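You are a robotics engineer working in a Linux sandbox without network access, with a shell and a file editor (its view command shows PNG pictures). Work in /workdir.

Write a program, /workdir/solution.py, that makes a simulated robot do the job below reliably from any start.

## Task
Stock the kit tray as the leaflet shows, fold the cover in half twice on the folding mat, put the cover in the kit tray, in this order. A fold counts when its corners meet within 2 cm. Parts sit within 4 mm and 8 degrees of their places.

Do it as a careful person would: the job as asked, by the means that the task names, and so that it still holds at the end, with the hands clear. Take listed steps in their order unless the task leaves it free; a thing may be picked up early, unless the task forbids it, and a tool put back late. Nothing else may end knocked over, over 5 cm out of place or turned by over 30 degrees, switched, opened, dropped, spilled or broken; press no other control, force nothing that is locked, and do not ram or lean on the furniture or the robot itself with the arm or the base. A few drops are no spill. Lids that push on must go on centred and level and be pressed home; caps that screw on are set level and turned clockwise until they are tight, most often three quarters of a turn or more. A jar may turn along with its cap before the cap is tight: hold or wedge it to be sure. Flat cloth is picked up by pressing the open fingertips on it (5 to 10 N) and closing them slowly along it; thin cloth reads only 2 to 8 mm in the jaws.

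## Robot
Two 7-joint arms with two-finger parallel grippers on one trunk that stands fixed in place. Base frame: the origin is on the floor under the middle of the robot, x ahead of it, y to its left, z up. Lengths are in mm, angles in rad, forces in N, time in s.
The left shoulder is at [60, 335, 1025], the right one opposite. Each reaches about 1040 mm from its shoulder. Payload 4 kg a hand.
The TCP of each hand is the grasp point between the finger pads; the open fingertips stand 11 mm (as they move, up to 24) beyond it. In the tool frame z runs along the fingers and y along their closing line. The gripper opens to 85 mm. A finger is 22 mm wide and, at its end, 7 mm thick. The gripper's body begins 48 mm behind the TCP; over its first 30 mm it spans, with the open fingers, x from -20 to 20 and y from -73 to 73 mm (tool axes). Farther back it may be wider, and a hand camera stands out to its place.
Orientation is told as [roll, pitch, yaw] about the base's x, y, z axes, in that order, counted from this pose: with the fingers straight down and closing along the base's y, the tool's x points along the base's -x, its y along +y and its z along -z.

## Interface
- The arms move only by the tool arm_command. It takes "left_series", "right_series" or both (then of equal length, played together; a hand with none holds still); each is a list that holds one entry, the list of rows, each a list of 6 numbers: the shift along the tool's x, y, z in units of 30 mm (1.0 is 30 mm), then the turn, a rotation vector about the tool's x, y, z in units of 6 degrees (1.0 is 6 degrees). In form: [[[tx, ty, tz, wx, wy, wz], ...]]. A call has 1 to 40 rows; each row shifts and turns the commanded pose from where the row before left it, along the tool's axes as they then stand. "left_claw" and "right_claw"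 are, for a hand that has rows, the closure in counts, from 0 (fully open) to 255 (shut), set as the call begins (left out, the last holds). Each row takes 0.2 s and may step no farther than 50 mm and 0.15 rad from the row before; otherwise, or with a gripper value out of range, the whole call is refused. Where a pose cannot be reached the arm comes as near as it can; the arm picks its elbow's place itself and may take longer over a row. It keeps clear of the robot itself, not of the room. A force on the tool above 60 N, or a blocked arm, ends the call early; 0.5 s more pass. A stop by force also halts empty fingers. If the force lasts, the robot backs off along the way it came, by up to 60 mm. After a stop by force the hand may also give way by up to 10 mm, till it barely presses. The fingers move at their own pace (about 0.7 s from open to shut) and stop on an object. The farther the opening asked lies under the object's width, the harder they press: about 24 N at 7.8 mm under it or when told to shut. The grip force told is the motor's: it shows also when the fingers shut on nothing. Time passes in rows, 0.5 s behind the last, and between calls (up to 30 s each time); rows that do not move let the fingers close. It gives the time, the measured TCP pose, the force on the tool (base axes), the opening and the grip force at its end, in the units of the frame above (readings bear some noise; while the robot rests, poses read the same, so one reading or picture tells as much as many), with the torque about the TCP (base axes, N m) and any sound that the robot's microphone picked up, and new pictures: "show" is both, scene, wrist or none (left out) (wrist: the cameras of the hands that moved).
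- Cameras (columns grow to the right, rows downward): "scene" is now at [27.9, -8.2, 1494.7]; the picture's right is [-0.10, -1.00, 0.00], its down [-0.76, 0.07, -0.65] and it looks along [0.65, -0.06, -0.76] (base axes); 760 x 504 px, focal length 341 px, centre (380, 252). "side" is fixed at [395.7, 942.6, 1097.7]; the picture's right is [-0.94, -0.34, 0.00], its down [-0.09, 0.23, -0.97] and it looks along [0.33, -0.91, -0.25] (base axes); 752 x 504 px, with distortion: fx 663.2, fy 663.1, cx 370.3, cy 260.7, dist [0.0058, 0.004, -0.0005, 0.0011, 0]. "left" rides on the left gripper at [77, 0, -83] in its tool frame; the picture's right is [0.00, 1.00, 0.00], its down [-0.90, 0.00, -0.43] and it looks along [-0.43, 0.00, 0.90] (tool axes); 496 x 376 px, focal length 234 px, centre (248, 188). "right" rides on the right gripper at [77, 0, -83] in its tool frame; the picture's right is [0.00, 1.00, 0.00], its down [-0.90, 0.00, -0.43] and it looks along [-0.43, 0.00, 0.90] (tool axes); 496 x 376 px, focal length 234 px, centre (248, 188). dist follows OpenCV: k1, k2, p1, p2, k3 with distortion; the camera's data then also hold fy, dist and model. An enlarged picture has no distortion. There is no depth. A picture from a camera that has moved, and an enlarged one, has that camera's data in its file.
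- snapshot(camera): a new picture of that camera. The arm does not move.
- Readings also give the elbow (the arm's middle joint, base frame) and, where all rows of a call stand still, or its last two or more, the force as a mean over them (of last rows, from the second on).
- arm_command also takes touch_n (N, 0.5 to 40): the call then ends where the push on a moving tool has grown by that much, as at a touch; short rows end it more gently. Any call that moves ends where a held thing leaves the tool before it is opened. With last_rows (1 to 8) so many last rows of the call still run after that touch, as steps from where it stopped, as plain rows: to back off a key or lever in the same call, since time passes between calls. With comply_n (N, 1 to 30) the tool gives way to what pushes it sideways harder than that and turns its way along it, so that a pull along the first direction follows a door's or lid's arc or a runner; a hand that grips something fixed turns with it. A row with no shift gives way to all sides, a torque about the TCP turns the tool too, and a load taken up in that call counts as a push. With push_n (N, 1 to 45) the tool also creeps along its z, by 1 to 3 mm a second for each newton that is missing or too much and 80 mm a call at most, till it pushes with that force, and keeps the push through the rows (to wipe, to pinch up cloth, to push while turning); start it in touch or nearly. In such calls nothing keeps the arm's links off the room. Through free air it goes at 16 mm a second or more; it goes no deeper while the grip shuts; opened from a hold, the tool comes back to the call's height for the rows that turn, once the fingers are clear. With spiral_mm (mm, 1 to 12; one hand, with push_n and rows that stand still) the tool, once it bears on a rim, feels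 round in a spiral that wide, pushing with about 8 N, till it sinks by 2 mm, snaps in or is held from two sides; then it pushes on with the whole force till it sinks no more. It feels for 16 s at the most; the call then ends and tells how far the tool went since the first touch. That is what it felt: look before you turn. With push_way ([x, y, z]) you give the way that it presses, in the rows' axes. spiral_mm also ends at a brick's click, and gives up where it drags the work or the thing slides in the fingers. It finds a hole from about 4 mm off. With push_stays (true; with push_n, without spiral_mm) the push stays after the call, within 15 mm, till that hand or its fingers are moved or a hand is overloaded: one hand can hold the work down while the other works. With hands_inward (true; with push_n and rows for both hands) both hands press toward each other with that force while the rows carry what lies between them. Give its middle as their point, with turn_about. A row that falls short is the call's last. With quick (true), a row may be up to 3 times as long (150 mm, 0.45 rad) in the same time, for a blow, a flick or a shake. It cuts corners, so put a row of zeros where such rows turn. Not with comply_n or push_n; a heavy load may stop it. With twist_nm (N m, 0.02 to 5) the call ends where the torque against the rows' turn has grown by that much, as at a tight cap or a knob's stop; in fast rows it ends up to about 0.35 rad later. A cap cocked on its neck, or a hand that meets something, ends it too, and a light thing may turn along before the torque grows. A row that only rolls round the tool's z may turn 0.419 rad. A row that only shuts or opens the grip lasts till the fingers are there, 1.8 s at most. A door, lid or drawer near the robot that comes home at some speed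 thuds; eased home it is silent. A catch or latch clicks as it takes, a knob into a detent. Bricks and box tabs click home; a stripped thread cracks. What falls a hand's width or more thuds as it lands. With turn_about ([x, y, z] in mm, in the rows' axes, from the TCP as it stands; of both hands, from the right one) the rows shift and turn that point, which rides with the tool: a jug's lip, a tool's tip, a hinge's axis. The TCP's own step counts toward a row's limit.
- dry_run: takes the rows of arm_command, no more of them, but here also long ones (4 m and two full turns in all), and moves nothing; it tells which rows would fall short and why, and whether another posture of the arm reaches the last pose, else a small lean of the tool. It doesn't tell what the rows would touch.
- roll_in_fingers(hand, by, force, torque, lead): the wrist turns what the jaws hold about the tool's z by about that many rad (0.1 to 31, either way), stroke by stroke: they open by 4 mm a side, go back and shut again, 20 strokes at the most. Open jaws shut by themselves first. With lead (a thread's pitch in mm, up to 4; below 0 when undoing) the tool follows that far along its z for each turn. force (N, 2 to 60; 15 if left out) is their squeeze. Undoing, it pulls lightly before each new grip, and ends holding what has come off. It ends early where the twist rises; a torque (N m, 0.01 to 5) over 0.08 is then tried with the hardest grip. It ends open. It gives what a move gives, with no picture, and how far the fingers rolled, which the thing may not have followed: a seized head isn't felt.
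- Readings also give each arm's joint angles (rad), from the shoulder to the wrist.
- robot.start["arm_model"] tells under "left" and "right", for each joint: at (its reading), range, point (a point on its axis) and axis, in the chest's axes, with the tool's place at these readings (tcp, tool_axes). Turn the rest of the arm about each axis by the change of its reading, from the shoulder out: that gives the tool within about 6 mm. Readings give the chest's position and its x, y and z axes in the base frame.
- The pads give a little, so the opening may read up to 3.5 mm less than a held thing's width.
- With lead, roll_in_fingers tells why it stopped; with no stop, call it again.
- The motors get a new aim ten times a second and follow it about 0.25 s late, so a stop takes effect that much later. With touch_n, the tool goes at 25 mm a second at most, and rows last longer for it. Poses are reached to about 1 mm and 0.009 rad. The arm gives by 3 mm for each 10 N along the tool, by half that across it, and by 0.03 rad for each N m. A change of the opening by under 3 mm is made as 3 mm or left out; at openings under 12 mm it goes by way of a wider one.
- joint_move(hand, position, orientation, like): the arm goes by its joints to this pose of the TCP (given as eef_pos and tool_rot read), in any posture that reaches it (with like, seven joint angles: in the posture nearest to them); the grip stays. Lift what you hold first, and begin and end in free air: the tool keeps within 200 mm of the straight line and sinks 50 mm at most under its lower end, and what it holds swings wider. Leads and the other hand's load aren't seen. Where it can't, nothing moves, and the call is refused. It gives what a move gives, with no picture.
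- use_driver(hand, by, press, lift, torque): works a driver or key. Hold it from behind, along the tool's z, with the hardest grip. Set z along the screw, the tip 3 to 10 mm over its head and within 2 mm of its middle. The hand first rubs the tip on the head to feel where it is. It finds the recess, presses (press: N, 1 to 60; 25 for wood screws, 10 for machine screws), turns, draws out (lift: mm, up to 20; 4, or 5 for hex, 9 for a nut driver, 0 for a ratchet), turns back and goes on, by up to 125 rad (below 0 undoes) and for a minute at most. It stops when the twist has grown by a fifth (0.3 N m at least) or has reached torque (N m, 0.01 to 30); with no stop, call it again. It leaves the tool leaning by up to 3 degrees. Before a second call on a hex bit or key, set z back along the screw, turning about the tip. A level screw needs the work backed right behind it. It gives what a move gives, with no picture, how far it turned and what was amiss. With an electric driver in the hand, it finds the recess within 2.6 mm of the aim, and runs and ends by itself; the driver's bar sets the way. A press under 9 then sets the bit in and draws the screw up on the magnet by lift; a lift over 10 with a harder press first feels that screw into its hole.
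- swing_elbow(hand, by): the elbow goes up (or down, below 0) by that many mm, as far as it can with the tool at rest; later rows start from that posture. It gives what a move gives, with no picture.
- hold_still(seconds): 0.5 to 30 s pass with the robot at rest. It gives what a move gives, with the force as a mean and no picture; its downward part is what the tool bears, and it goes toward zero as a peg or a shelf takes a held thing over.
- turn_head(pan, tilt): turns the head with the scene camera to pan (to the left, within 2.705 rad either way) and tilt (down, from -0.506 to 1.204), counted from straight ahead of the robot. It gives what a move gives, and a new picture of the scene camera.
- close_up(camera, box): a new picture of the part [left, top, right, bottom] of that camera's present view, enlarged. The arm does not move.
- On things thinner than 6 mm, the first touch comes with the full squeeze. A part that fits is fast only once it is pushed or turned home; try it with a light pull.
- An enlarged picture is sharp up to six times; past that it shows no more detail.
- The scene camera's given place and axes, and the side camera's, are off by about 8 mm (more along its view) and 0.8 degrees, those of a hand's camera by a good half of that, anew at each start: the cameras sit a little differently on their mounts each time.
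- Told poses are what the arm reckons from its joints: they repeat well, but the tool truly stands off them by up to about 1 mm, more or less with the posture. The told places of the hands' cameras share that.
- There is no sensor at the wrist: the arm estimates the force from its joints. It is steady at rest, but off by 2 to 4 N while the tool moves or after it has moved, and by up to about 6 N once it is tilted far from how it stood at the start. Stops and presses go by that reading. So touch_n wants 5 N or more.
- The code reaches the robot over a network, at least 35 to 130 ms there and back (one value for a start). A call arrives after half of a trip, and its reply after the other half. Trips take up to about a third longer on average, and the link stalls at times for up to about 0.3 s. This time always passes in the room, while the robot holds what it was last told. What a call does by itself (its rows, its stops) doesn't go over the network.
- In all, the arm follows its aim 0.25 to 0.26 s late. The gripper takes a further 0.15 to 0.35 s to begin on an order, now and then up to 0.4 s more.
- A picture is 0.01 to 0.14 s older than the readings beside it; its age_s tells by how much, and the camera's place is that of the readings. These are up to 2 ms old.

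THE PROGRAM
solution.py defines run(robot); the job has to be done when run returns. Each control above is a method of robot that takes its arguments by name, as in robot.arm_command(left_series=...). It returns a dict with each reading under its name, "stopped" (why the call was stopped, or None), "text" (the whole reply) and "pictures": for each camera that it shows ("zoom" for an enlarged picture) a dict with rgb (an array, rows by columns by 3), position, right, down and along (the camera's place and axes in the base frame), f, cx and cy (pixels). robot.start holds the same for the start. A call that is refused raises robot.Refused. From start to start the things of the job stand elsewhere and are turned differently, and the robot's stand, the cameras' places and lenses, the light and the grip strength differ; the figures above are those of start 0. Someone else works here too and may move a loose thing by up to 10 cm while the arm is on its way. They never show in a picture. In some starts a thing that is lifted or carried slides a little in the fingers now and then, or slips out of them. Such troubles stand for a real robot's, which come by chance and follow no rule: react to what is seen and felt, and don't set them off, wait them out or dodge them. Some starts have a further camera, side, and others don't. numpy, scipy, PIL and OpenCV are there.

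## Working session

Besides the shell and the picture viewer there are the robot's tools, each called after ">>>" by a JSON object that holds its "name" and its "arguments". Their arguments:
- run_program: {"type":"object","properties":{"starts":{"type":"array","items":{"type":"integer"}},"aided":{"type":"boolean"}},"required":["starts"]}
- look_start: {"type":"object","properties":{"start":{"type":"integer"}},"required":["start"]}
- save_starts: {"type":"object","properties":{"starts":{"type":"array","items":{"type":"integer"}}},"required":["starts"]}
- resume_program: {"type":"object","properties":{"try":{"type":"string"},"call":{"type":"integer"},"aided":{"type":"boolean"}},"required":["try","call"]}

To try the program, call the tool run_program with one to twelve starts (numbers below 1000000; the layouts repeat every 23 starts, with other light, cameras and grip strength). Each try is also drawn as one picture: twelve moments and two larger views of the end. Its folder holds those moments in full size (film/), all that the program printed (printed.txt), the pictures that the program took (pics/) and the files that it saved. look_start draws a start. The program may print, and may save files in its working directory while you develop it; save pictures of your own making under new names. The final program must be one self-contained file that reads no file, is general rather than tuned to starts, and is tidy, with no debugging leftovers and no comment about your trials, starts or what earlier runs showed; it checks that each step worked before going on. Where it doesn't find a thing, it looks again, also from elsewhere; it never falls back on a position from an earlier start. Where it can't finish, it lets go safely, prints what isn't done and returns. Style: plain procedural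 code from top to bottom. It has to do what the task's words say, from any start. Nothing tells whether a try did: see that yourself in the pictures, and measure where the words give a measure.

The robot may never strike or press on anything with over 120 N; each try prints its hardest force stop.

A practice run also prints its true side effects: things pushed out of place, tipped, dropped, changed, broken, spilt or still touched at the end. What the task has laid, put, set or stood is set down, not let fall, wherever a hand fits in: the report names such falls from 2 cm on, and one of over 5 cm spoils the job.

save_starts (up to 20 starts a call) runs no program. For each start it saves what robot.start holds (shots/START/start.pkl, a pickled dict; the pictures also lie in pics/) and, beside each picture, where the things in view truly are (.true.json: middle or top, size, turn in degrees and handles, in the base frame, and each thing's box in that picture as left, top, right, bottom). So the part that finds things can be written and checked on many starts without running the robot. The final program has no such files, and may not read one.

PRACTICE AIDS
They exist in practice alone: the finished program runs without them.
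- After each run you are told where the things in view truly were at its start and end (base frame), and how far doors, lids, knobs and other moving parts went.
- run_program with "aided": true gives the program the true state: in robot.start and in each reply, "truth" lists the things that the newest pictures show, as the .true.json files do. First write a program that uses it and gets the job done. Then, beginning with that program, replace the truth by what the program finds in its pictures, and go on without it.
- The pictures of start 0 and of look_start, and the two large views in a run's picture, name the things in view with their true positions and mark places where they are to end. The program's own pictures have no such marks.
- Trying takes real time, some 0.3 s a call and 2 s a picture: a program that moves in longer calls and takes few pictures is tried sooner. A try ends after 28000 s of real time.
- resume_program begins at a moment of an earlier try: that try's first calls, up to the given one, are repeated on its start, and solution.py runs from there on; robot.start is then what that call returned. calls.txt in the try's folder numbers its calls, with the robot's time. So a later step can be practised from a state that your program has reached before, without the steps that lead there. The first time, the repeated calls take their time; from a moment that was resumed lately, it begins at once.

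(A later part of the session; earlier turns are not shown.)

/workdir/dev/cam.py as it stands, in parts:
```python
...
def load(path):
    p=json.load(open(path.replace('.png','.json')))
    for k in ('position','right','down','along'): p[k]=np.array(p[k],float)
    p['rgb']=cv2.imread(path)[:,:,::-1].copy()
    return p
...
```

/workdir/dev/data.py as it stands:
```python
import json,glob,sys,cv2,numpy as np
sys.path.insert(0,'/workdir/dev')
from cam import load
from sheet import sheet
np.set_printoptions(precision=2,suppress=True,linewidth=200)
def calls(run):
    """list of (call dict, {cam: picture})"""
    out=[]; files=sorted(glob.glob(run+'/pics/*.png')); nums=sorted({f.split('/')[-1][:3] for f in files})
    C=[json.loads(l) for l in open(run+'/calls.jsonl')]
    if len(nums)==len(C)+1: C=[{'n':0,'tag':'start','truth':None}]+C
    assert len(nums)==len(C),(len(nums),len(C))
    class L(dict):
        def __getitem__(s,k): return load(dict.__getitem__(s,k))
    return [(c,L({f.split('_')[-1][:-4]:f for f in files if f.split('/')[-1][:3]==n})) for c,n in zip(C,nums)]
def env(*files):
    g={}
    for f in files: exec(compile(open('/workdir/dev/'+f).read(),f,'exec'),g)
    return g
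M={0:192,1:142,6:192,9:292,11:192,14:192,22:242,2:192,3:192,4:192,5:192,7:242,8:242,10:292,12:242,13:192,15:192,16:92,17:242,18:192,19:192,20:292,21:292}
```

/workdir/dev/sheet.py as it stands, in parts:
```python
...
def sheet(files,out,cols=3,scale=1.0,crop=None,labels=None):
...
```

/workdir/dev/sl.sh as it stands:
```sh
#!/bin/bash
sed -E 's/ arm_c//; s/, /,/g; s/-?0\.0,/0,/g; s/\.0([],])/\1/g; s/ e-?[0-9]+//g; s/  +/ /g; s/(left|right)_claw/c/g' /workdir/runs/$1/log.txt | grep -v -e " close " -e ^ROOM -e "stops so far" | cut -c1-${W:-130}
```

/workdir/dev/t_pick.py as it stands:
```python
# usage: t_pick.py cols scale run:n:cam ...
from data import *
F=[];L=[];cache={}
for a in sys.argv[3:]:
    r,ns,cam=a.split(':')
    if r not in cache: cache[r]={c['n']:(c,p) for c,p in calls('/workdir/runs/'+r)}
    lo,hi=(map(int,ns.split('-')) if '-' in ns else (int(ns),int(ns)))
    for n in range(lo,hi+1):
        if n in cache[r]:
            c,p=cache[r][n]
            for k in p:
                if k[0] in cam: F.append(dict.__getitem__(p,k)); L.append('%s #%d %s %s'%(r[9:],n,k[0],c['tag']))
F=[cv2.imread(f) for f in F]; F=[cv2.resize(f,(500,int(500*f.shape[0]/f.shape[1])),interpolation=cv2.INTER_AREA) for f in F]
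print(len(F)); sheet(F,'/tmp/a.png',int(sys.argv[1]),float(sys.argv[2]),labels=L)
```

```bash
cd /workdir; python dev/t_fold.py 050; for r in runs/050_*; do echo $r; grep "C delta" $r/log.txt | cut -c9-100; done
```

```text
050/62 n3 flat 3,3,0 3,6,0 -7,-13,0 0,4,0 | strip R 3,-13,1 L 5,-24,-32 | pac -10,3,13 -25,-16,9 -24,-11,18 gap 31
050/62 n5 flat 4,5,0 0,13,11 0,-19,2 -3,0,0 | strip R -5,-5,-32 L -8,-12,-7 | pac -9,-4,10 -48,-28,6 -42,-25,2 gap 55
050/79 n3 flat 4,1,-2 -2,1,12 3,-3,0 -5,0,5 | strip R 0,-11,-2 L 5,-4,-7 | pac 4,18,-1 4,14,0 -5,2,2 gap 18 | end 2,14,3 1,7,3 -1,-1,7 gap 15
050/90 n5 flat 2,0,9 -2,14,1 -2,-14,14 2,0,1 | strip R 4,0,-3 L 14,-3,-11 | pac 6,-2,2 0,-11,4 0,-9,13 gap 15 | end 3,2,0 -3,-4,5 -9,-17,12 gap 25
050/91 n4 flat 7,1,6 -5,6,16 -3,-7,12 1,0,0 | strip R 7,-8,-5 L 11,-8,-9 | pac 9,17,0 11,9,2 8,8,12 gap 19 | end 8,13,3 10,5,4 5,-8,13 gap 23
050/92 n2 flat 2,-2,-1 -4,4,14 4,-3,5 -3,0,0 | strip R 12,-2,-7 L 2,-2,-4 | pac -5,-5,2 -4,-3,3 -4,-4,6 gap 8 | end -6,-4,2 -4,-2,3 -4,-1,6 gap 7
050/93 n4 flat 2,0,4 -6,8,15 0,-2,0 4,-6,0 | strip R 9,-2,-12 L -2,10,-3 | pac -1,1,4 -7,-2,5 -6,-25,5 gap 26 | end -3,1,1 -12,7,3 -8,-2,5 gap 14
050/94 n5 flat 11,12,17 -1,1,14 -7,-14,11 -2,0,0 | strip R 16,-21,-30 L 12,-12,-9 | pac -3,0,2 8,3,1 7,8,11 gap 15 | end -3,0,3 3,-1,4 -3,-11,10 gap 15
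050/95 n6 flat -1,-2,2 -1,7,14 2,-4,1 0,-1,9 | strip R 2,3,0 L 4,6,-5 | pac 1,-2,2 -13,-7,4 -22,-34,8 gap 41 | end 0,0,1 -3,31,2 -6,14,12 gap 31
050/96 n5 flat 0,-3,0 -5,8,10 1,-2,14 3,-2,8 | strip R 3,9,4 L 9,8,-22 | pac 4,-6,2 -9,-5,11 -19,-31,13 gap 38 | end 3,-7,1 -11,-13,9 -8,-29,17 gap 34
050/97 n2 flat -3,-3,-2 0,8,0 4,-3,3 0,-1,0 | strip R 3,11,0 L 1,7,1 | pac 7,-2,1 8,5,19 -2,-17,5 gap 27 | end 1,-5,1 -2,1,13 0,-7,11 gap 13
050/98 n2 flat -2,0,5 4,3,1 0,-5,13 -1,2,2 | strip R 8,1,-7 L 11,1,-12 | pac 2,-3,2 -5,-3,1 -9,-12,9 gap 17 | end 2,-3,4 -8,-9,2 -8,-15,10 gap 19
050/99 n4 flat -2,0,4 5,0,7 -2,-4,16 0,2,0
050/99 n2 flat 2,-2,0 -5,11,1 4,-8,2 -1,0,6 | strip R -17,19,-18 L 8,16,-12 | pac -33,-24,0 -30,-12,2 -31,-48,11 gap 58 | end -32,-22,0 -30,-11,1 -20,-14,14 gap 38 | end -32,-21,0 -32,-10,0 -23,-17,12 gap 38
runs/050_start62
seen w36.4 711,50 -10,3,13 -25,-16,9 -24,-11,18 gap 32
top pinch 3.2 w36.4 711,50 -7,3,15 -22,-17,9 -6,-22,29 gap 37
seen w36.4 711,50 -9,3,14 -24,-16,9 -14,-4,20 gap 30
runs/050_start79
seen w36.3 653,244 4,18,-1 4,14,0 -5,2,2 gap 19
top pinch 2.3 w36.3 655,243 2,19,-1 1,11,0 2,-14,15 gap 37
seen w36.3 654,243 4,19,1 3,14,2 2,11,7 gap 19
pinched w3.6 656,239 1,17,2 0,10,3 -2,7,6 gap 17
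end w85.1 718,-160 2,14,3 1,7,3 -1,-1,7 gap 16
seen w85.1 718,-160 2,14,3 1,7,3 -1,-1,7 gap 16
top pinch 2.0 w2.0 718,-161 2,15,1 2,6,2 11,-16,18 gap 36
seen w85.1 718,-160 2,14,3 0,7,3 4,11,9 gap 15
runs/050_start90
seen w36.3 652,254 6,-2,2 0,-11,4 0,-9,13 gap 16
pinched w3.1 653,254 5,-2,2 0,-11,4 -1,-18,12 gap 22
end w85.0 722,-155 3,2,0 -3,-4,5 -9,-17,12 gap 25
seen w85.0 722,-155 3,2,0 -3,-4,5 -9,-17,12 gap 25
top pinch 2.0 w2.0 722,-156 3,3,0 -4,-7,5 0,-27,8 gap 31
seen w84.6 722,-156 2,3,0 -4,-2,5 1,-1,13 gap 14
runs/050_start91
seen w36.4 664,196 9,17,0 11,9,2 8,8,12 gap 19
pinched w2.3 664,194 8,15,1 11,7,3 7,1,12 gap 18
end w85.3 737,-189 8,13,3 10,5,4 5,-8,13 gap 23
seen w85.3 737,-189 8,13,3 10,5,4 5,-8,13 gap 23
top pinch 3.1 w3.1 737,-190 9,12,7 10,-1,5 9,-19,10 gap 31
seen w85.3 737,-190 8,14,1 9,6,3 7,4,15 gap 17
runs/050_start92
seen w35.6 699,167 -5,-5,2 -4,-3,3 -4,-4,6 gap 8
pinched w3.9 698,162 -5,-5,2 -3,-4,4 -4,-7,6 gap 10
end w85.3 734,-242 -6,-4,2 -4,-2,3 -4,-1,6 gap 7
seen w85.3 734,-242 -6,-4,2 -4,-2,3 -4,-1,6 gap 7
runs/050_start93
seen w36.5 699,111 -1,1,4 -7,-2,5 -6,-25,5 gap 26
top pinch 2.4 w36.5 699,111 -1,-1,7 -7,-5,9 -7,-43,5 gap 44
seen w36.5 699,111 -2,0,1 -8,4,3 -4,6,2 gap 9
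pinched w1.9 698,105 -2,0,1 -9,3,3 -7,-6,5 gap 10
end w85.3 718,-319 -3,1,1 -12,7,3 -8,-2,5 gap 14
seen w85.3 718,-319 -3,1,1 -12,7,3 -8,-2,5 gap 14
runs/050_start94
seen w36.0 688,155 -3,0,2 8,3,1 7,8,11 gap 16
top pinch 4.4 w36.0 688,155 -2,0,5 12,0,4 12,-3,11 gap 17
seen w36.0 688,155 -3,1,1 2,2,2 -3,3,7 gap 8
pinched w2.4 688,155 -2,-2,2 4,-3,4 -1,-14,9 gap 17
end w85.2 748,-245 -3,0,3 3,-1,4 -3,-11,10 gap 15
seen w85.2 748,-245 -3,0,3 3,-1,4 -3,-11,10 gap 15
top pinch 2.0 w2.0 748,-246 -2,0,5 8,-9,6 10,-31,31 gap 45
seen w84.8 748,-245 -3,0,2 5,0,4 1,-3,14 gap 14
runs/050_start95
seen w36.5 692,164 1,-2,2 -13,-7,4 -22,-34,8 gap 41
top pinch 6.0 w36.5 692,164 1,-6,6 -20,-39,11 -15,-60,27 gap 67
seen w36.5 692,164 1,-1,2 -9,7,4 -5,-7,19 gap 21
top pinch 2.8 w36.5 692,164 1,-2,2 -10,1,4 16,-13,20 gap 34
seen w36.5 692,164 1,-1,2 -5,18,3 2,4,20 gap 23
pinched w4.0 692,158 1,-1,2 -5,19,2 0,4,17 gap 22
end w85.2 734,-260 0,0,1 -3,31,2 -6,14,12 gap 31
seen w85.2 734,-260 0,0,1 -3,31,2 -6,14,12 gap 31
runs/050_start96
seen w36.5 701,170 4,-6,2 -9,-5,11 -19,-31,13 gap 39
top pinch 2.1 w36.5 701,170 3,-8,1 -10,-10,7 -9,-45,20 gap 50
seen w36.5 701,170 3,-6,1 -11,-7,11 2,-9,24 gap 26
top pinch 2.1 w36.5 701,170 3,-6,2 -10,-7,11 3,-23,18 gap 29
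seen w36.5 701,170 2,-5,1 -11,-7,9 -3,-11,25 gap 27
pinched w3.2 700,168 4,-7,0 -9,-14,9 -5,-30,16 gap 34
end w85.1 726,-250 3,-7,1 -11,-13,9 -8,-29,17 gap 35
seen w85.1 726,-250 3,-7,1 -11,-13,9 -8,-29,17 gap 35
top pinch 2.9 w2.9 727,-249 3,-8,1 -10,-14,8 21,-26,10 gap 35
seen w85.1 727,-249 3,-6,1 -12,-11,10 22,10,16 gap 40
top pinch 2.1 w2.1 728,-249 2,-6,1 -11,-10,9 24,-17,15 gap 36
seen w84.7 728,-249 2,-6,2 -16,-10,6 -6,-8,22 gap 24
runs/050_start97
seen w36.4 677,147 7,-2,1 8,5,19 -2,-17,5 gap 28
top pinch 2.1 w36.4 677,147 6,-3,1 7,5,18 1,-47,2 gap 55
seen w36.4 677,147 6,-3,1 8,7,18 3,-9,11 gap 21
top pinch 2.4 w36.4 677,147 6,-3,2 8,3,19 5,-20,7 gap 26
seen w36.4 677,147 5,-3,1 5,8,13 7,11,14 gap 19
pinched w3.1 677,146 4,-3,1 4,5,14 6,-3,12 gap 15
end w85.0 712,-267 1,-5,1 -2,1,13 0,-7,11 gap 14
seen w85.0 712,-267 1,-5,1 -2,1,13 0,-7,11 gap 14
runs/050_start98
seen w35.5 697,169 2,-3,2 -5,-3,1 -9,-12,9 gap 17
top pinch 2.4 w35.5 697,169 2,-4,6 1,-12,15 8,-21,21 gap 31
seen w35.5 697,168 2,-2,4 -6,-5,3 3,1,17 gap 18
top pinch 3.2 w35.5 697,169 2,-4,4 -5,-7,2 11,-11,10 gap 18
seen w35.5 697,168 2,-2,3 -7,-3,0 -4,0,14 gap 15
pinched w6.5 697,167 2,-3,3 -8,-6,1 -6,-11,11 gap 17
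end w85.2 734,-241 2,-3,4 -8,-9,2 -8,-15,10 gap 20
seen w85.2 734,-241 2,-3,4 -8,-9,2 -8,-15,10 gap 20
top pinch 2.4 w2.4 734,-241 3,-3,5 -7,-9,2 2,-26,17 gap 31
seen w85.2 734,-241 2,-2,4 -8,-8,2 1,-1,11 gap 15
runs/050_start99
seen w36.0 689,216 -33,-24,0 -30,-12,2 -31,-48,11 gap 58
top pinch 2.3 w36.0 689,216 -32,-24,0 -29,-13,3 -22,-59,14 gap 65
seen w36.0 689,216 -33,-23,0 -30,-10,2 -11,-5,14 gap 40
top pinch 2.0 w36.0 689,216 -32,-23,0 -27,-12,5 -6,-16,12 gap 39
seen w36.0 689,216 -32,-22,0 -30,-11,1 -18,-6,13 gap 39
pinched w0.0 689,216 -32,-23,0 -30,-11,1 -20,-15,14 gap 39
end w84.8 689,216 -32,-22,0 -30,-11,1 -20,-14,14 gap 39
pinched w3.3 688,205 -32,-23,0 -31,-12,1 -20,-18,14 gap 39
end w85.1 735,-216 -32,-21,0 -32,-10,0 -23,-17,12 gap 38
seen w85.1 735,-216 -32,-21,0 -32,-10,0 -23,-17,12 gap 38
top pinch 2.3 w2.3 736,-217 -32,-21,0 -33,-12,1 -14,-25,13 gap 38
seen w85.1 736,-217 -33,-20,0 -33,-11,0 -16,-10,13 gap 39
```

```bash
cd /workdir/dev; cat cam.py sheet.py | head -60; cat > t_view.py <<'EOF'
# dataset of packet corner views
from data import *
import re,pickle,ast
def room_of(run):
    txt=open(run+'/log.txt').read()
    i=txt.rfind('ROOM'); s=txt[i+5:]; 
    # parse up to matching brace
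    d=0
    for k,ch in enumerate(s):
        d+=ch=='{'; d-=ch=='}'
        if d==0 and k>0: break
    return eval(s[:k+1],{'array':np.array,'np':np,'float32':np.float32})
def views(run):
    C={c['n']:(c,p) for c,p in calls(run)}
    out=[]
    for l in open(run+'/log.txt'):
        m=re.match(r'C view #(\d+) (\w+) (\w+) (\[.*?\]) (\(.*?\)) (\S+) (\S+) (\[.*\])',l)
        if m:
            n=int(m[1]); c,p=C[n]; c0,p0=C[n-1]
            cov=[t for t in (c0['truth'] or [])+(c['truth'] or []) if t['name']=='cover']
            out.append(dict(run=run,n=n,hand=m[3],frame=np.array(eval(m[4])),spot=eval(m[5]),zoom=p['zoom'],full=p0[m[3]],corners=np.array(cov[0]['own_corners'])[eval(m[8])],cover=cov[0]))
    return out
if __name__=='__main__':
    D=[]
    for run in sorted(glob.glob('/workdir/runs/050_*')):
        R=room_of(run)
        for v in views(run): v['room']=R; D.append(v)
    pickle.dump(D,open('/tmp/views.pkl','wb')); print(len(D)); print(D[0]['cover']); print(D[0]['zoom']['rgb'].shape, D[0]['zoom']['f']); print(D[0]['room'])
EOF
python t_view.py
```

```text
import numpy as np, cv2, json, pickle, glob
def load(path):
    p=json.load(open(path.replace('.png','.json')))
    for k in ('position','right','down','along'): p[k]=np.array(p[k],float)
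    p['rgb']=cv2.imread(path)[:,:,::-1].copy()
    return p
def proj(p,X):
    d=np.asarray(X,float)-p['position']
    z=d@p['along']
    return np.stack([p['cx']+p['f']*(d@p['right'])/z,p['cy']+p['f']*(d@p['down'])/z],-1)
def ray(p,uv):
    uv=np.asarray(uv,float)
    return p['along']+((uv[...,:1]-p['cx'])*p['right']+(uv[...,1:]-p['cy'])*p['down'])/p['f']
def onz(p,uv,z):
    d=ray(p,uv); return p['position']+d*((z-p['position'][2])/d[...,2:])
import sys,numpy as np,cv2
def sheet(files,out,cols=3,scale=1.0,crop=None,labels=None):
    ims=[]
    for i,f in enumerate(files):
        im=cv2.imread(f) if isinstance(f,str) else f
        if crop: im=im[crop[1]:crop[3],crop[0]:crop[2]]
        im=cv2.resize(im,None,fx=scale,fy=scale,interpolation=cv2.INTER_CUBIC if scale>1 else cv2.INTER_AREA)
        lab=labels[i] if labels else (f[-32:] if isinstance(f,str) else str(i))
        im=im.copy()
        cv2.putText(im,str(lab),(3,14),0,0.45,(0,0,0),3);cv2.putText(im,str(lab),(3,14),0,0.45,(0,255,255),1)
        ims.append(im)
    h=max(i.shape[0] for i in ims);w=max(i.shape[1] for i in ims)
    rows=(len(ims)+cols-1)//cols
    S=np.zeros((rows*h,cols*w,3),np.uint8)
    for i,im in enumerate(ims): S[i//cols*h:i//cols*h+im.shape[0],i%cols*w:i%cols*w+im.shape[1]]=im
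    cv2.imwrite(out,S)
if __name__=='__main__':
    sheet(sys.argv[4:],sys.argv[1],int(sys.argv[2]),float(sys.argv[3]))
113
{'name': 'cover', 'centre': [781.0, -46.0, 749.0], 'corners': [[872.0, 45.0, 743.0], [701.0, 53.0, 758.0], [707.0, -149.0, 765.0], [864.0, -134.0, 763.0]], 'top_z': 779.0, 'own_corners': [[687.0, 39.0, 763.0], [711.0, 50.0, 745.0], [701.0, 53.0, 758.0], [686.0, 34.0, 754.0]], 'lies_open': 0.24}
(376, 496, 3) 694.8
{'wall': -767.0, 'stocked': [('spool', 108.0, 0.0), ('coil', 36.0, 0.0), ('reel', -36.0, 0.0), ('coil', 36.0, 24.0), ('reel', -36.0, 25.0), ('box', -108.0, 0.0)], 'held': None, 'error': {'left': array([  2.72,  -5.01, -11.74,   2.57,   1.75,   1.42]), 'right': array([ 1.75,  3.85, -2.14,  4.31,  1.49,  1.46]), 'scene': array([  8.6 ,  -7.19,  13.35, -18.82,  -8.09,  -5.61])}, 'gain': {'left': array([1.02, 1.  , 0.99]), 'right': array([1.03, 1.  , 1.  ]), 'scene': array([1., 1., 1.])}, 'mat': array([717.94,  92.82,   0.  ]), 'tray': array([ 778.54, -447.46,   -0.  ]), 'table': np.float64(740.7671642171501), 'parts': [], 'edge': np.float64(488.99872120524697)}
```

```bash
cd /workdir/dev; cat > t_view2.py <<'EOF'
from data import *
import pickle
g=env('head.py','motion.py','vision.py','cloth.py')
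D=pickle.load(open('/tmp/views.pkl','rb'))
def dev(v,k='zoom'):
    g['room'].update(v['room']); return g['developed'](v['hand'],v[k])
if __name__=='__main__':
    spot=eval(sys.argv[1]); a,b=int(sys.argv[2]),int(sys.argv[3])
    S=[v for v in D if v['spot']==spot][a:b]; F=[];L=[]
    for v in S:
        p=dev(v); im=np.uint8(np.clip(p['rgb'][...,::-1],0,255)).copy()
        for c,col in zip(v['corners'],((255,0,0),(0,255,0),(255,0,255),(0,0,255))):
            u=g['project'](p,c); cv2.circle(im,(int(u[0]),int(u[1])),2,col,-1)
        F.append(im); L.append('%s #%d %s'%(v['run'][-2:],v['n'],v['hand'][0]))
    print(len([v for v in D if v['spot']==spot])); sheet(F,'/tmp/a.png',4,1.0,labels=L)
EOF
python t_view2.py "(-40,75)" 0 12
```

```text
45
```

View /tmp/a.png

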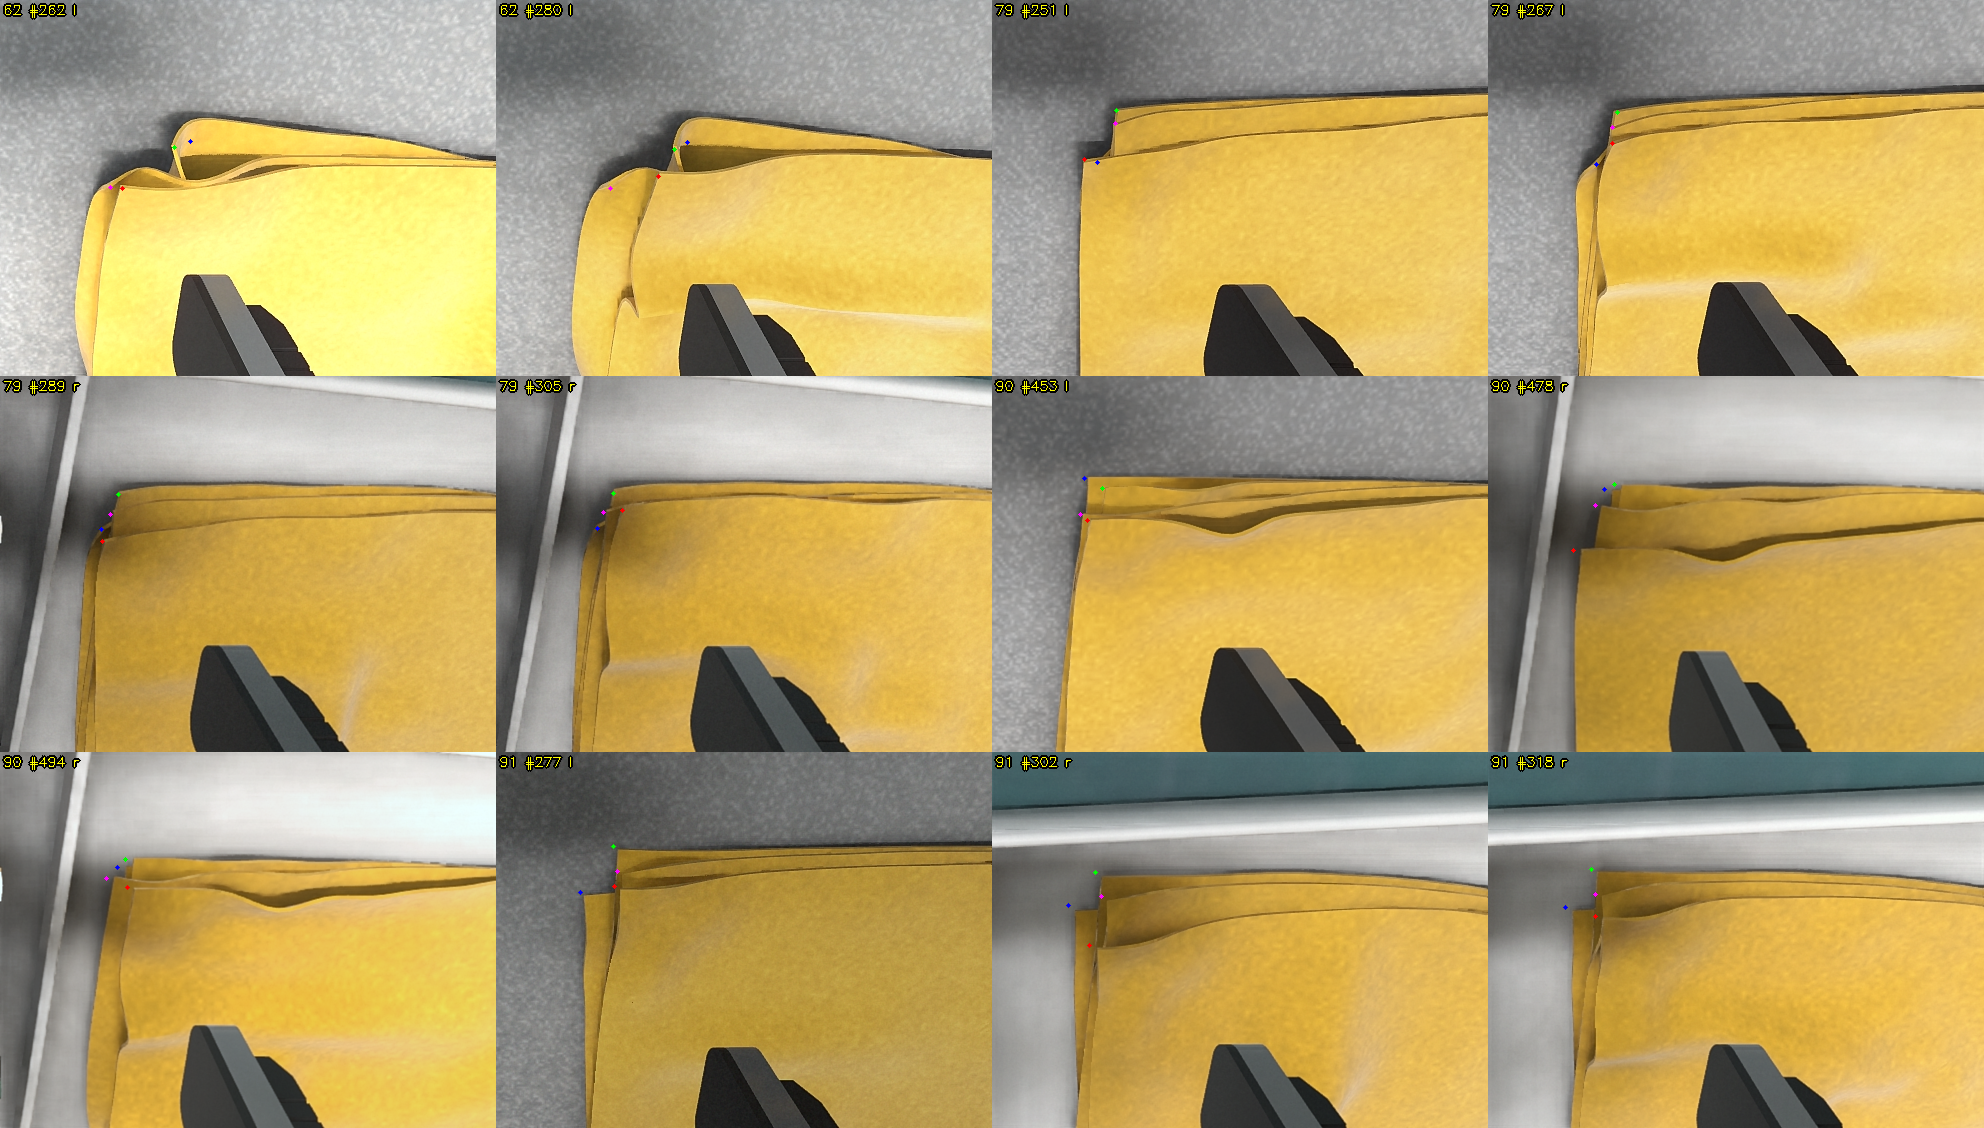

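```bash
cd /workdir/dev; python t_view2.py "(-40,75)" 12 28
```

```text
45
```

View /tmp/a.png

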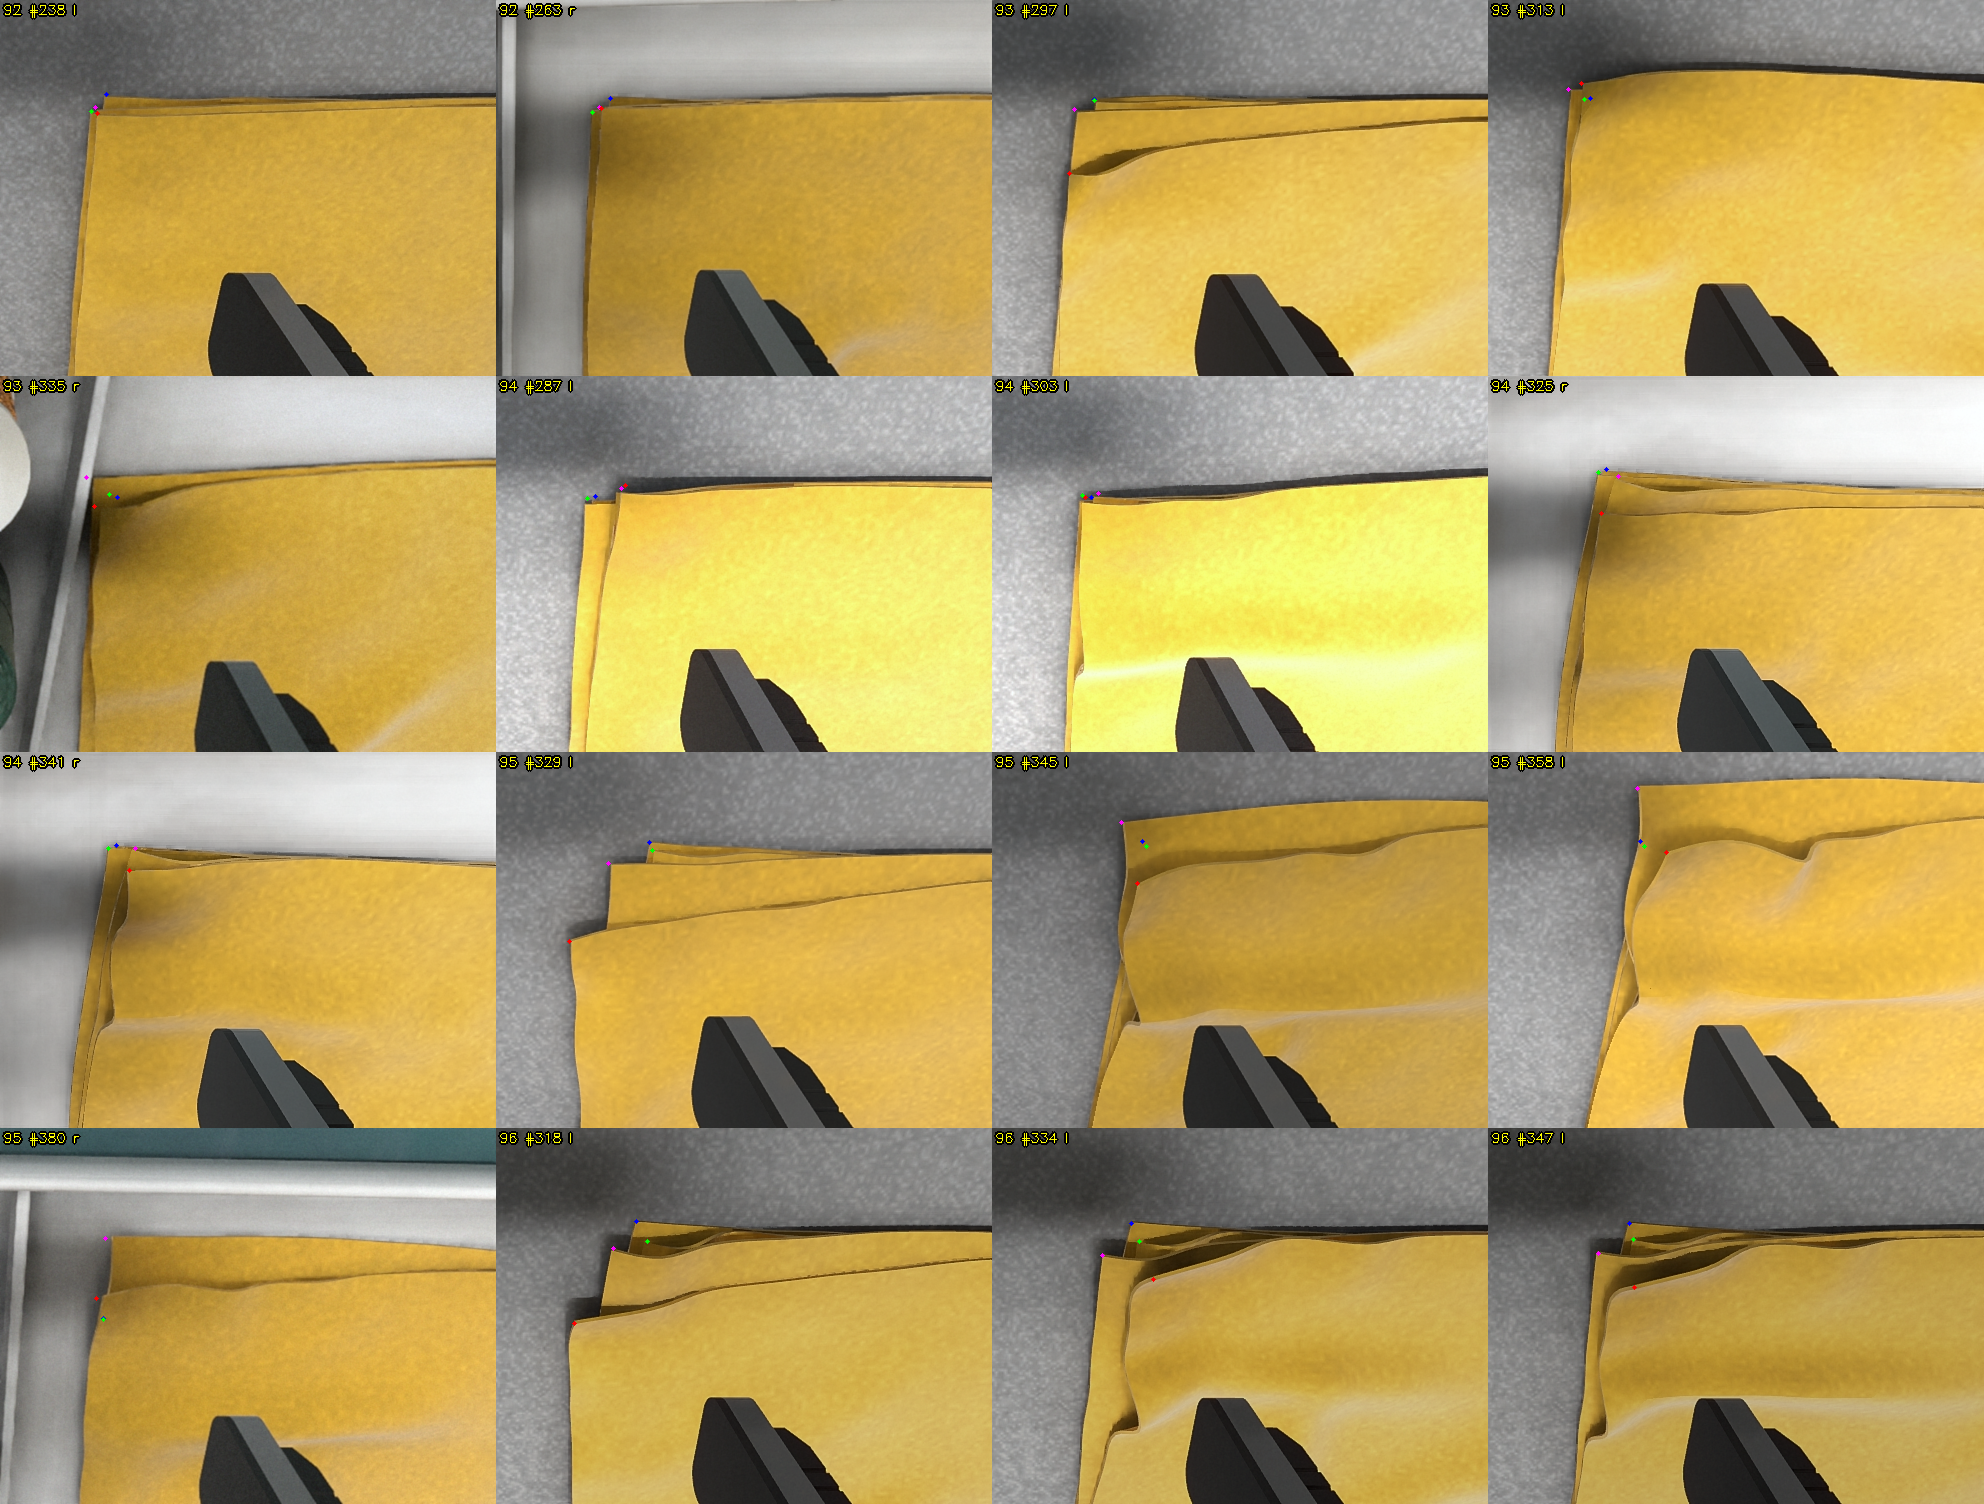

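```bash
cd /workdir; ls runs/050_start62 | head; grep -n "^C \(flat\|strip\|packet\|along\|quad\|tidy\)\|^== fold\|^quad" runs/050_start62/log.txt | cut -c1-190; echo; grep -n "^C \(flat\|strip\|packet\|along\|quad\|tidy\)\|^== fold" runs/050_start99/log.txt | cut -c1-190
```

```text
calls.jsonl
calls.txt
film
film.png
log.txt
pics
printed.txt
solution.py
213:quad [[513, -1], [819, -12], [714, 181], [530, 193]] [ -41.27 -193.07 -163.62 -217.31] ragged 41.5
259:quad [[630, 52], [872, -156], [891, 342], [849, 348]] [ -27.66   86.16 -305.19  -45.06] ragged 28.7
305:quad [[557, -164], [904, -131], [858, 260], [508, 222]] [  0.81 -19.39   4.28 -23.76] ragged 17.2
348:quad [[512, -145], [868, -149], [863, 259], [518, 266]] [ 8.04 -5.09 -2.9  -1.13] ragged 11.0
350:C flat #216 36.0 36.0 [[521, 267, 743], [522, -148, 743], [870, -146, 743], [861, 248, 743]] [340, 348, 394, 415, 521, 540]
351:== fold 1
353:C along [691.11 227.02] -0.02 [-172.  177.]
354:C along [ 690.21 -111.83] -0.02 [-173.   182.5]
377:C strip #234 36.0 36.4 [[474, 299, 735], [475, -115, 740], [478, -128, 741], [479, 275, 703]] [13, 40, 391, 404, 414, 427]
378:C quad [[456, -130], [633, -110], [628, 290], [445, 299]] [  3.95 -12.89   9.35  16.09] ragged 18.7
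379:== fold 2
381:C along [504.    84.42] 1.59 [-209.5  213.5]
382:C along [604.89  90.02] 1.59 [-205.  204.]
383:C along [604.89  90.02] 0 [-60.   20.5]
425:C packet #259 36.0 36.4 [[687, 39, 763], [711, 50, 745], [701, 53, 758], [686, 34, 754]] [10, 16, 20, 24, 31, 31]
426:C quad [[714, -147], [885, -140], [865, 59], [673, 60]] [-2.58 -5.85 17.96  4.69] ragged 21.4
467:C tidy #286 35.6 36.4 [[697, 46, 765], [711, 50, 745], [702, 53, 759], [687, 34, 754]] [10, 16, 19, 24, 24, 30]
468:C quad [[713, -140], [881, -143], [876, 60], [672, 58]] [-6.4  -2.05 30.26 -3.24] ragged 21.0
478:quad [[712, -140], [881, -143], [876, 61], [673, 58]] [-179.62 -208.93 -144.21 -210.76] ragged 20.8
519:quad [[666, 111], [872, -98], [1027, 232], [888, 358]] [ -54.35  -49.14 -160.27  -82.02] ragged 29.2
553:quad [[521, 21], [928, -82], [1000, 253], [611, 366]] [ 72.49 -71.13  56.46 -57.74] ragged 13.1
598:quad [[515, 34], [916, -83], [1018, 235], [630, 368]] [ 70.16 -78.68  62.33 -60.43] ragged 7.1
634:quad [[519, 61], [912, -74], [1027, 249], [638, 395]] [ 68.01 -69.99  67.2  -59.21] ragged 7.5
669:quad [[512, -138], [865, -132], [881, 263], [519, 279]] [  4.56 -17.86  14.49   3.65] ragged 12.4
671:C flat #400 36.4 35.6 [[523, 277, 743], [523, -132, 743], [867, -130, 754], [874, 251, 745]] [344, 351, 381, 409, 519, 533]
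672:== fold 1
674:C along [699.87 235.34] -0.01 [-178.5  175. ]
675:C along [690.09 -99.38] -0.01 [-171.5  176. ]
698:C strip #418 36.4 36.4 [[485, 300, 742], [484, -106, 741], [479, -111, 709], [477, 288, 735]] [16, 32, 394, 399, 406, 412]
699:C quad [[453, -114], [640, -114], [645, 295], [467, 302]] [13.7  -4.31  4.58  2.98] ragged 11.6
700:== fold 2
702:C along [504.    94.19] 1.55 [-210.   209.5]
703:C along [617.37  90.65] 1.55 [-208.5  209. ]
704:C along [617.37  90.65] 0 [-60.  17.]
745:C packet #443 36.0 36.0 [[698, 40, 749], [740, 65, 747], [731, 61, 757], [692, 37, 753]] [7, 14, 39, 45, 48, 55]
746:C quad [[708, -140], [898, -141], [883, 57], [677, 66]] [16.39 -7.58 32.51  2.49] ragged 23.1

397:C flat #242 36.3 36.3 [[860, 15, 750], [865, 424, 759], [519, 442, 743], [505, 26, 747]] [346, 355, 409, 416, 536, 546]
398:== fold 1
400:C along [696.86 399.05] -0.05 [-179.5  177.5]
401:C along [675.11  57.83] -0.05 [-175.   182.5]
507:C flat #304 36.3 36.0 [[882, 410, 745], [878, 16, 744], [538, -4, 743], [528, 412, 749]] [340, 354, 394, 416, 528, 538]
508:== fold 1
510:C along [700.16 378.75] 0.02 [-173.  180.]
511:C along [704.77  42.58] 0.02 [-170.5  177. ]
533:C strip #322 37.0 35.6 [[479, 451, 730], [473, 39, 724], [490, 20, 742], [471, 435, 742]] [21, 31, 396, 412, 415, 431]
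534:C quad [[448, 20], [643, 33], [640, 442], [458, 455]] [20.74 -5.42  8.71 20.44] ragged 17.8
535:== fold 2
537:C along [503.8  238.02] 1.56 [-216.5  214. ]
538:C along [615.77 237.79] 1.56 [-214.5  207.5]
539:C along [615.77 237.79] 0 [-60.   17.5]
588:C packet #350 36.0 36.0 [[659, 204, 745], [656, 192, 743], [689, 216, 743], [658, 168, 754]] [12, 26, 32, 37, 40, 58]
589:C quad [[690, 4], [865, 15], [837, 218], [644, 213]] [ 1.34 -2.81 19.21  7.04] ragged 13.5
644:C tidy #388 36.3 36.0 [[659, 205, 744], [657, 194, 743], [689, 216, 743], [671, 210, 756]] [11, 17, 23, 24, 31, 38]
645:C quad [[683, 19], [862, 23], [836, 225], [645, 211]] [  5.03  -3.09  17.43 -12.13] ragged 10.6
648:C along [756.8   21.71] 1.73 [-4. 40.]
663:C quad [[676, 16], [845, 26], [847, 234], [648, 212]] [-4.43  0.94 26.04 -8.88] ragged 13.6
666:C along [754.74  21.13] 1.64 [-4. 40.]
685:C quad [[737, -415], [899, -401], [890, -182], [695, -225]] [-11.15  12.7   25.93 -12.81] ragged 15.8
```

```bash
cd /workdir/dev; python t_pick.py 4 0.95 050_start62:216:z 050_start62:234:z 050_start62:236-237:l 050_start62:259:z 050_start62:400:z 050_start62:418:z 050_start62:420-421:l 050_start62:443:z 050_start99:304:z 050_start99:322:z 050_start99:324-325:l 050_start99:350:z;  cd ..; W=200 dev/sl.sh 050_start62 | sed -n '/^C strip #418/,/^C packet #443/p' | cut -c1-200
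```

```text
12
C strip #418 36.4 36.4 [[485,300,742],[484,-106,741],[479,-111,709],[477,288,735]] [16,32,394,399,406,412]
C quad [[453,-114],[640,-114],[645,295],[467,302]] [13.7 -4.31 4.58 2.98] ragged 11.6
== fold 2
#419 762.6 15 c=147 |l [619.5,91.1,955.2] r[0,0,3.12] F[-0.7,1.6,-1.9] w36.4
C along [504. 94.19] 1.55 [-210. 209.5]
C along [617.37 90.65] 1.55 [-208.5 209. ]
C along [617.37 90.65] 0 [-60. 17.]
#421 768.9 28 c=87 |r [450.8,94.2,748.3] r[1.2,0,-1.58] F[-2.7,1.7,0.2] w56.4
#422 771.5 10 |r [484.2,93.2,785.6] r[1.19,0,-1.57] F[-3.1,2.8,-0.2] w56.8
 cover [[485,299,743],[483,-104,741],[482,-107,708],[477,288,735]] 0.46 766.0
#423 772.9 2 c=135 |r [477.7,93.2,778.1] r[1.2,0,-1.57] F[-2.5,1.6,0.6] w40.8
 cover [[485,299,742],[483,-104,741],[482,-107,707],[477,288,735]] 0.46 765.0
#424 773.9 2 c=177 |r [474.3,93.2,772.4] r[1.2,0,-1.57] F[-3,0.5,1] w25.6
 cover [[485,299,743],[483,-104,741],[482,-107,708],[477,288,735]] 0.46 766.0
#425 775.4 2 c=216 |r [471.6,93.6,767.1] r[1.19,0,-1.57] F[-2.6,1.6,1.1] w12.8
 cover [[485,299,742],[483,-104,741],[482,-107,708],[477,288,735]] 0.46 765.0
#426 776.8 2 c=255 |r [469.1,93.5,761.1] r[1.2,0,-1.57] F[-2.6,1.3,1.4] w2.8
 cover [[485,299,743],[483,-104,741],[482,-107,707],[476,288,735]] 0.46 761.0
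#427 777.6 1 |r [469.1,93.5,761.1] r[1.2,0,-1.57] F[-2.6,1.4,1.3] w2.8
#428 779.3 5 c=147 |l [608.4,94.1,773.7] r[0,0,3.12] F[0.1,1.1,-1.2] w36.4
#429 781.2 7 push_n=6.8 |l [608.7,93.5,766.1] r[0,0,3.12] F[-3.1,2.2,7.4] w36.4
#430 784.0 4 push_n=6.8 c=255 |l [609.7,92,767.2] r[0,0,3.12] F[-1.3,0.4,6.9] w2.4
 cover [[493,291,744],[489,-100,743],[482,-105,712],[476,286,735]] 0.46 763.0
#431 787.6 14 |l [650,93.3,983.5] r[0,-0.01,3.12] F[-0.7,0.5,0.3] w2.0 |r [509.2,93.5,973.2] r[1.25,0,-1.57] F[-1.7,1.9,0.2] w2.8
 cover [[495,122,796],[517,79,795],[501,101,782],[485,110,804]] 0.09 972.0
#432 795.4 34 |l [437.9,243,837] r[0,0,-1.6] F[-1.7,0.5,-1.2] w2.0 |r [436.2,101.1,821.8] r[1.25,0.01,-0] F[-0.4,2.4,0.8] w2.8
 cover [[395,93,642],[455,107,649],[431,96,629],[407,80,652]] 0.1 826.0
#433 796.2 swing hand=right by=300 |r [435.9,101.4,822] r[1.25,0,0] F[0.2,2.2,0.6] w2.8
 ! right hand out of reach,approached as far as the arm can: row 1
 cover [[397,92,642],[456,107,649],[436,93,629],[409,80,652]] 0.1 825.0
#434 800.8 20 |l [678,241.5,781.9] r[0,0,-1.59] F[0.3,-2.2,-0.4] w2.0 |r [678.7,101.3,767.8] r[0.36,1.23,-1.19] F[-0.9,4.3,0.9] w2.8
 cover [[514,88,748],[489,129,746],[491,120,756],[517,82,753]] 0.25 792.0
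#435 802.5 swing hand=right by=300 |r [678.2,101.4,767.8] r[0.36,1.23,-1.18] F[-0.8,4.6,0.6] w2.8
 ! right hand out of reach,approached as far as the arm can: row 1
 cover [[514,88,748],[489,129,745],[491,120,756],[517,82,753]] 0.25 792.0
#436 809.1 30 |l [837,75.4,780.5] r[0.1,0.33,3.13] F[-2.7,1,-1.4] w2.0 |r [705.6,71.2,767.1] r[0.36,1.22,-2.77] F[-0.2,-0.4,4.1] w2.8
 cover [[681,228,749],[721,256,747],[712,252,757],[676,223,753]] 0.25 795.0
#437 812.5 14 |l [833,-119,776.7] r[0.34,0.53,-3.07] F[-5.8,2.8,1] w2.0 |r [705.4,-121.7,766.9] r[0.31,1.23,-2.81] F[1.5,5.1,5.8] w2.8
 cover [[698,41,749],[740,66,747],[731,63,757],[692,39,753]] 0.25 794.0
#438 815.1 3 c=165 c=213 |l [834.6,-118,777.5] r[0.34,0.53,-3.06] F[-2.3,1.3,0.9] w30.0 |r [705.9,-122.8,766.7] r[0.31,1.23,-2.81] F[-2.6,1.8,1.8] w14.0
 cover [[698,39,749],[740,65,747],[731,61,757],[692,37,753]] 0.25 787.0
#439 817.9 11 |l [835.5,-117.6,877.4] r[0.34,0.53,-3.06] F[-1.9,0.5,-1.6] w30.0 |r [643.6,-123.7,863.5] r[0.32,1.23,-2.79] F[-2.9,2.4,-0.2] w14.0
 cover [[698,40,749],[740,65,747],[731,61,757],[692,37,753]] 0.26 778.0
#440 823.0 20 c=147 c=147 |l [431.3,600.3,1003.5] r[0,0,-3.14] F[-0.1,1,-1.3] w36.0 |r [429.5,-298.5,1001.3] r[0,0,-3.14] F[0,-0.9,-0.5] w36.0
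#441 834.6 joint hand=right position=[430,-300,1000.7671642171501] orientation=[0,0,3.141592653589793] like=[0,0.25,0,1.75,0,1.15,0] |r [430.5,-299.5,1000.7] r[0,0,-3.14] F[0.4,0,-0.5] w36.0
C packet #443 36.0 36.0 [[698,40,749],[740,65,747],[731,61,757],[692,37,753]] [7,14,39,45,48,55]
```

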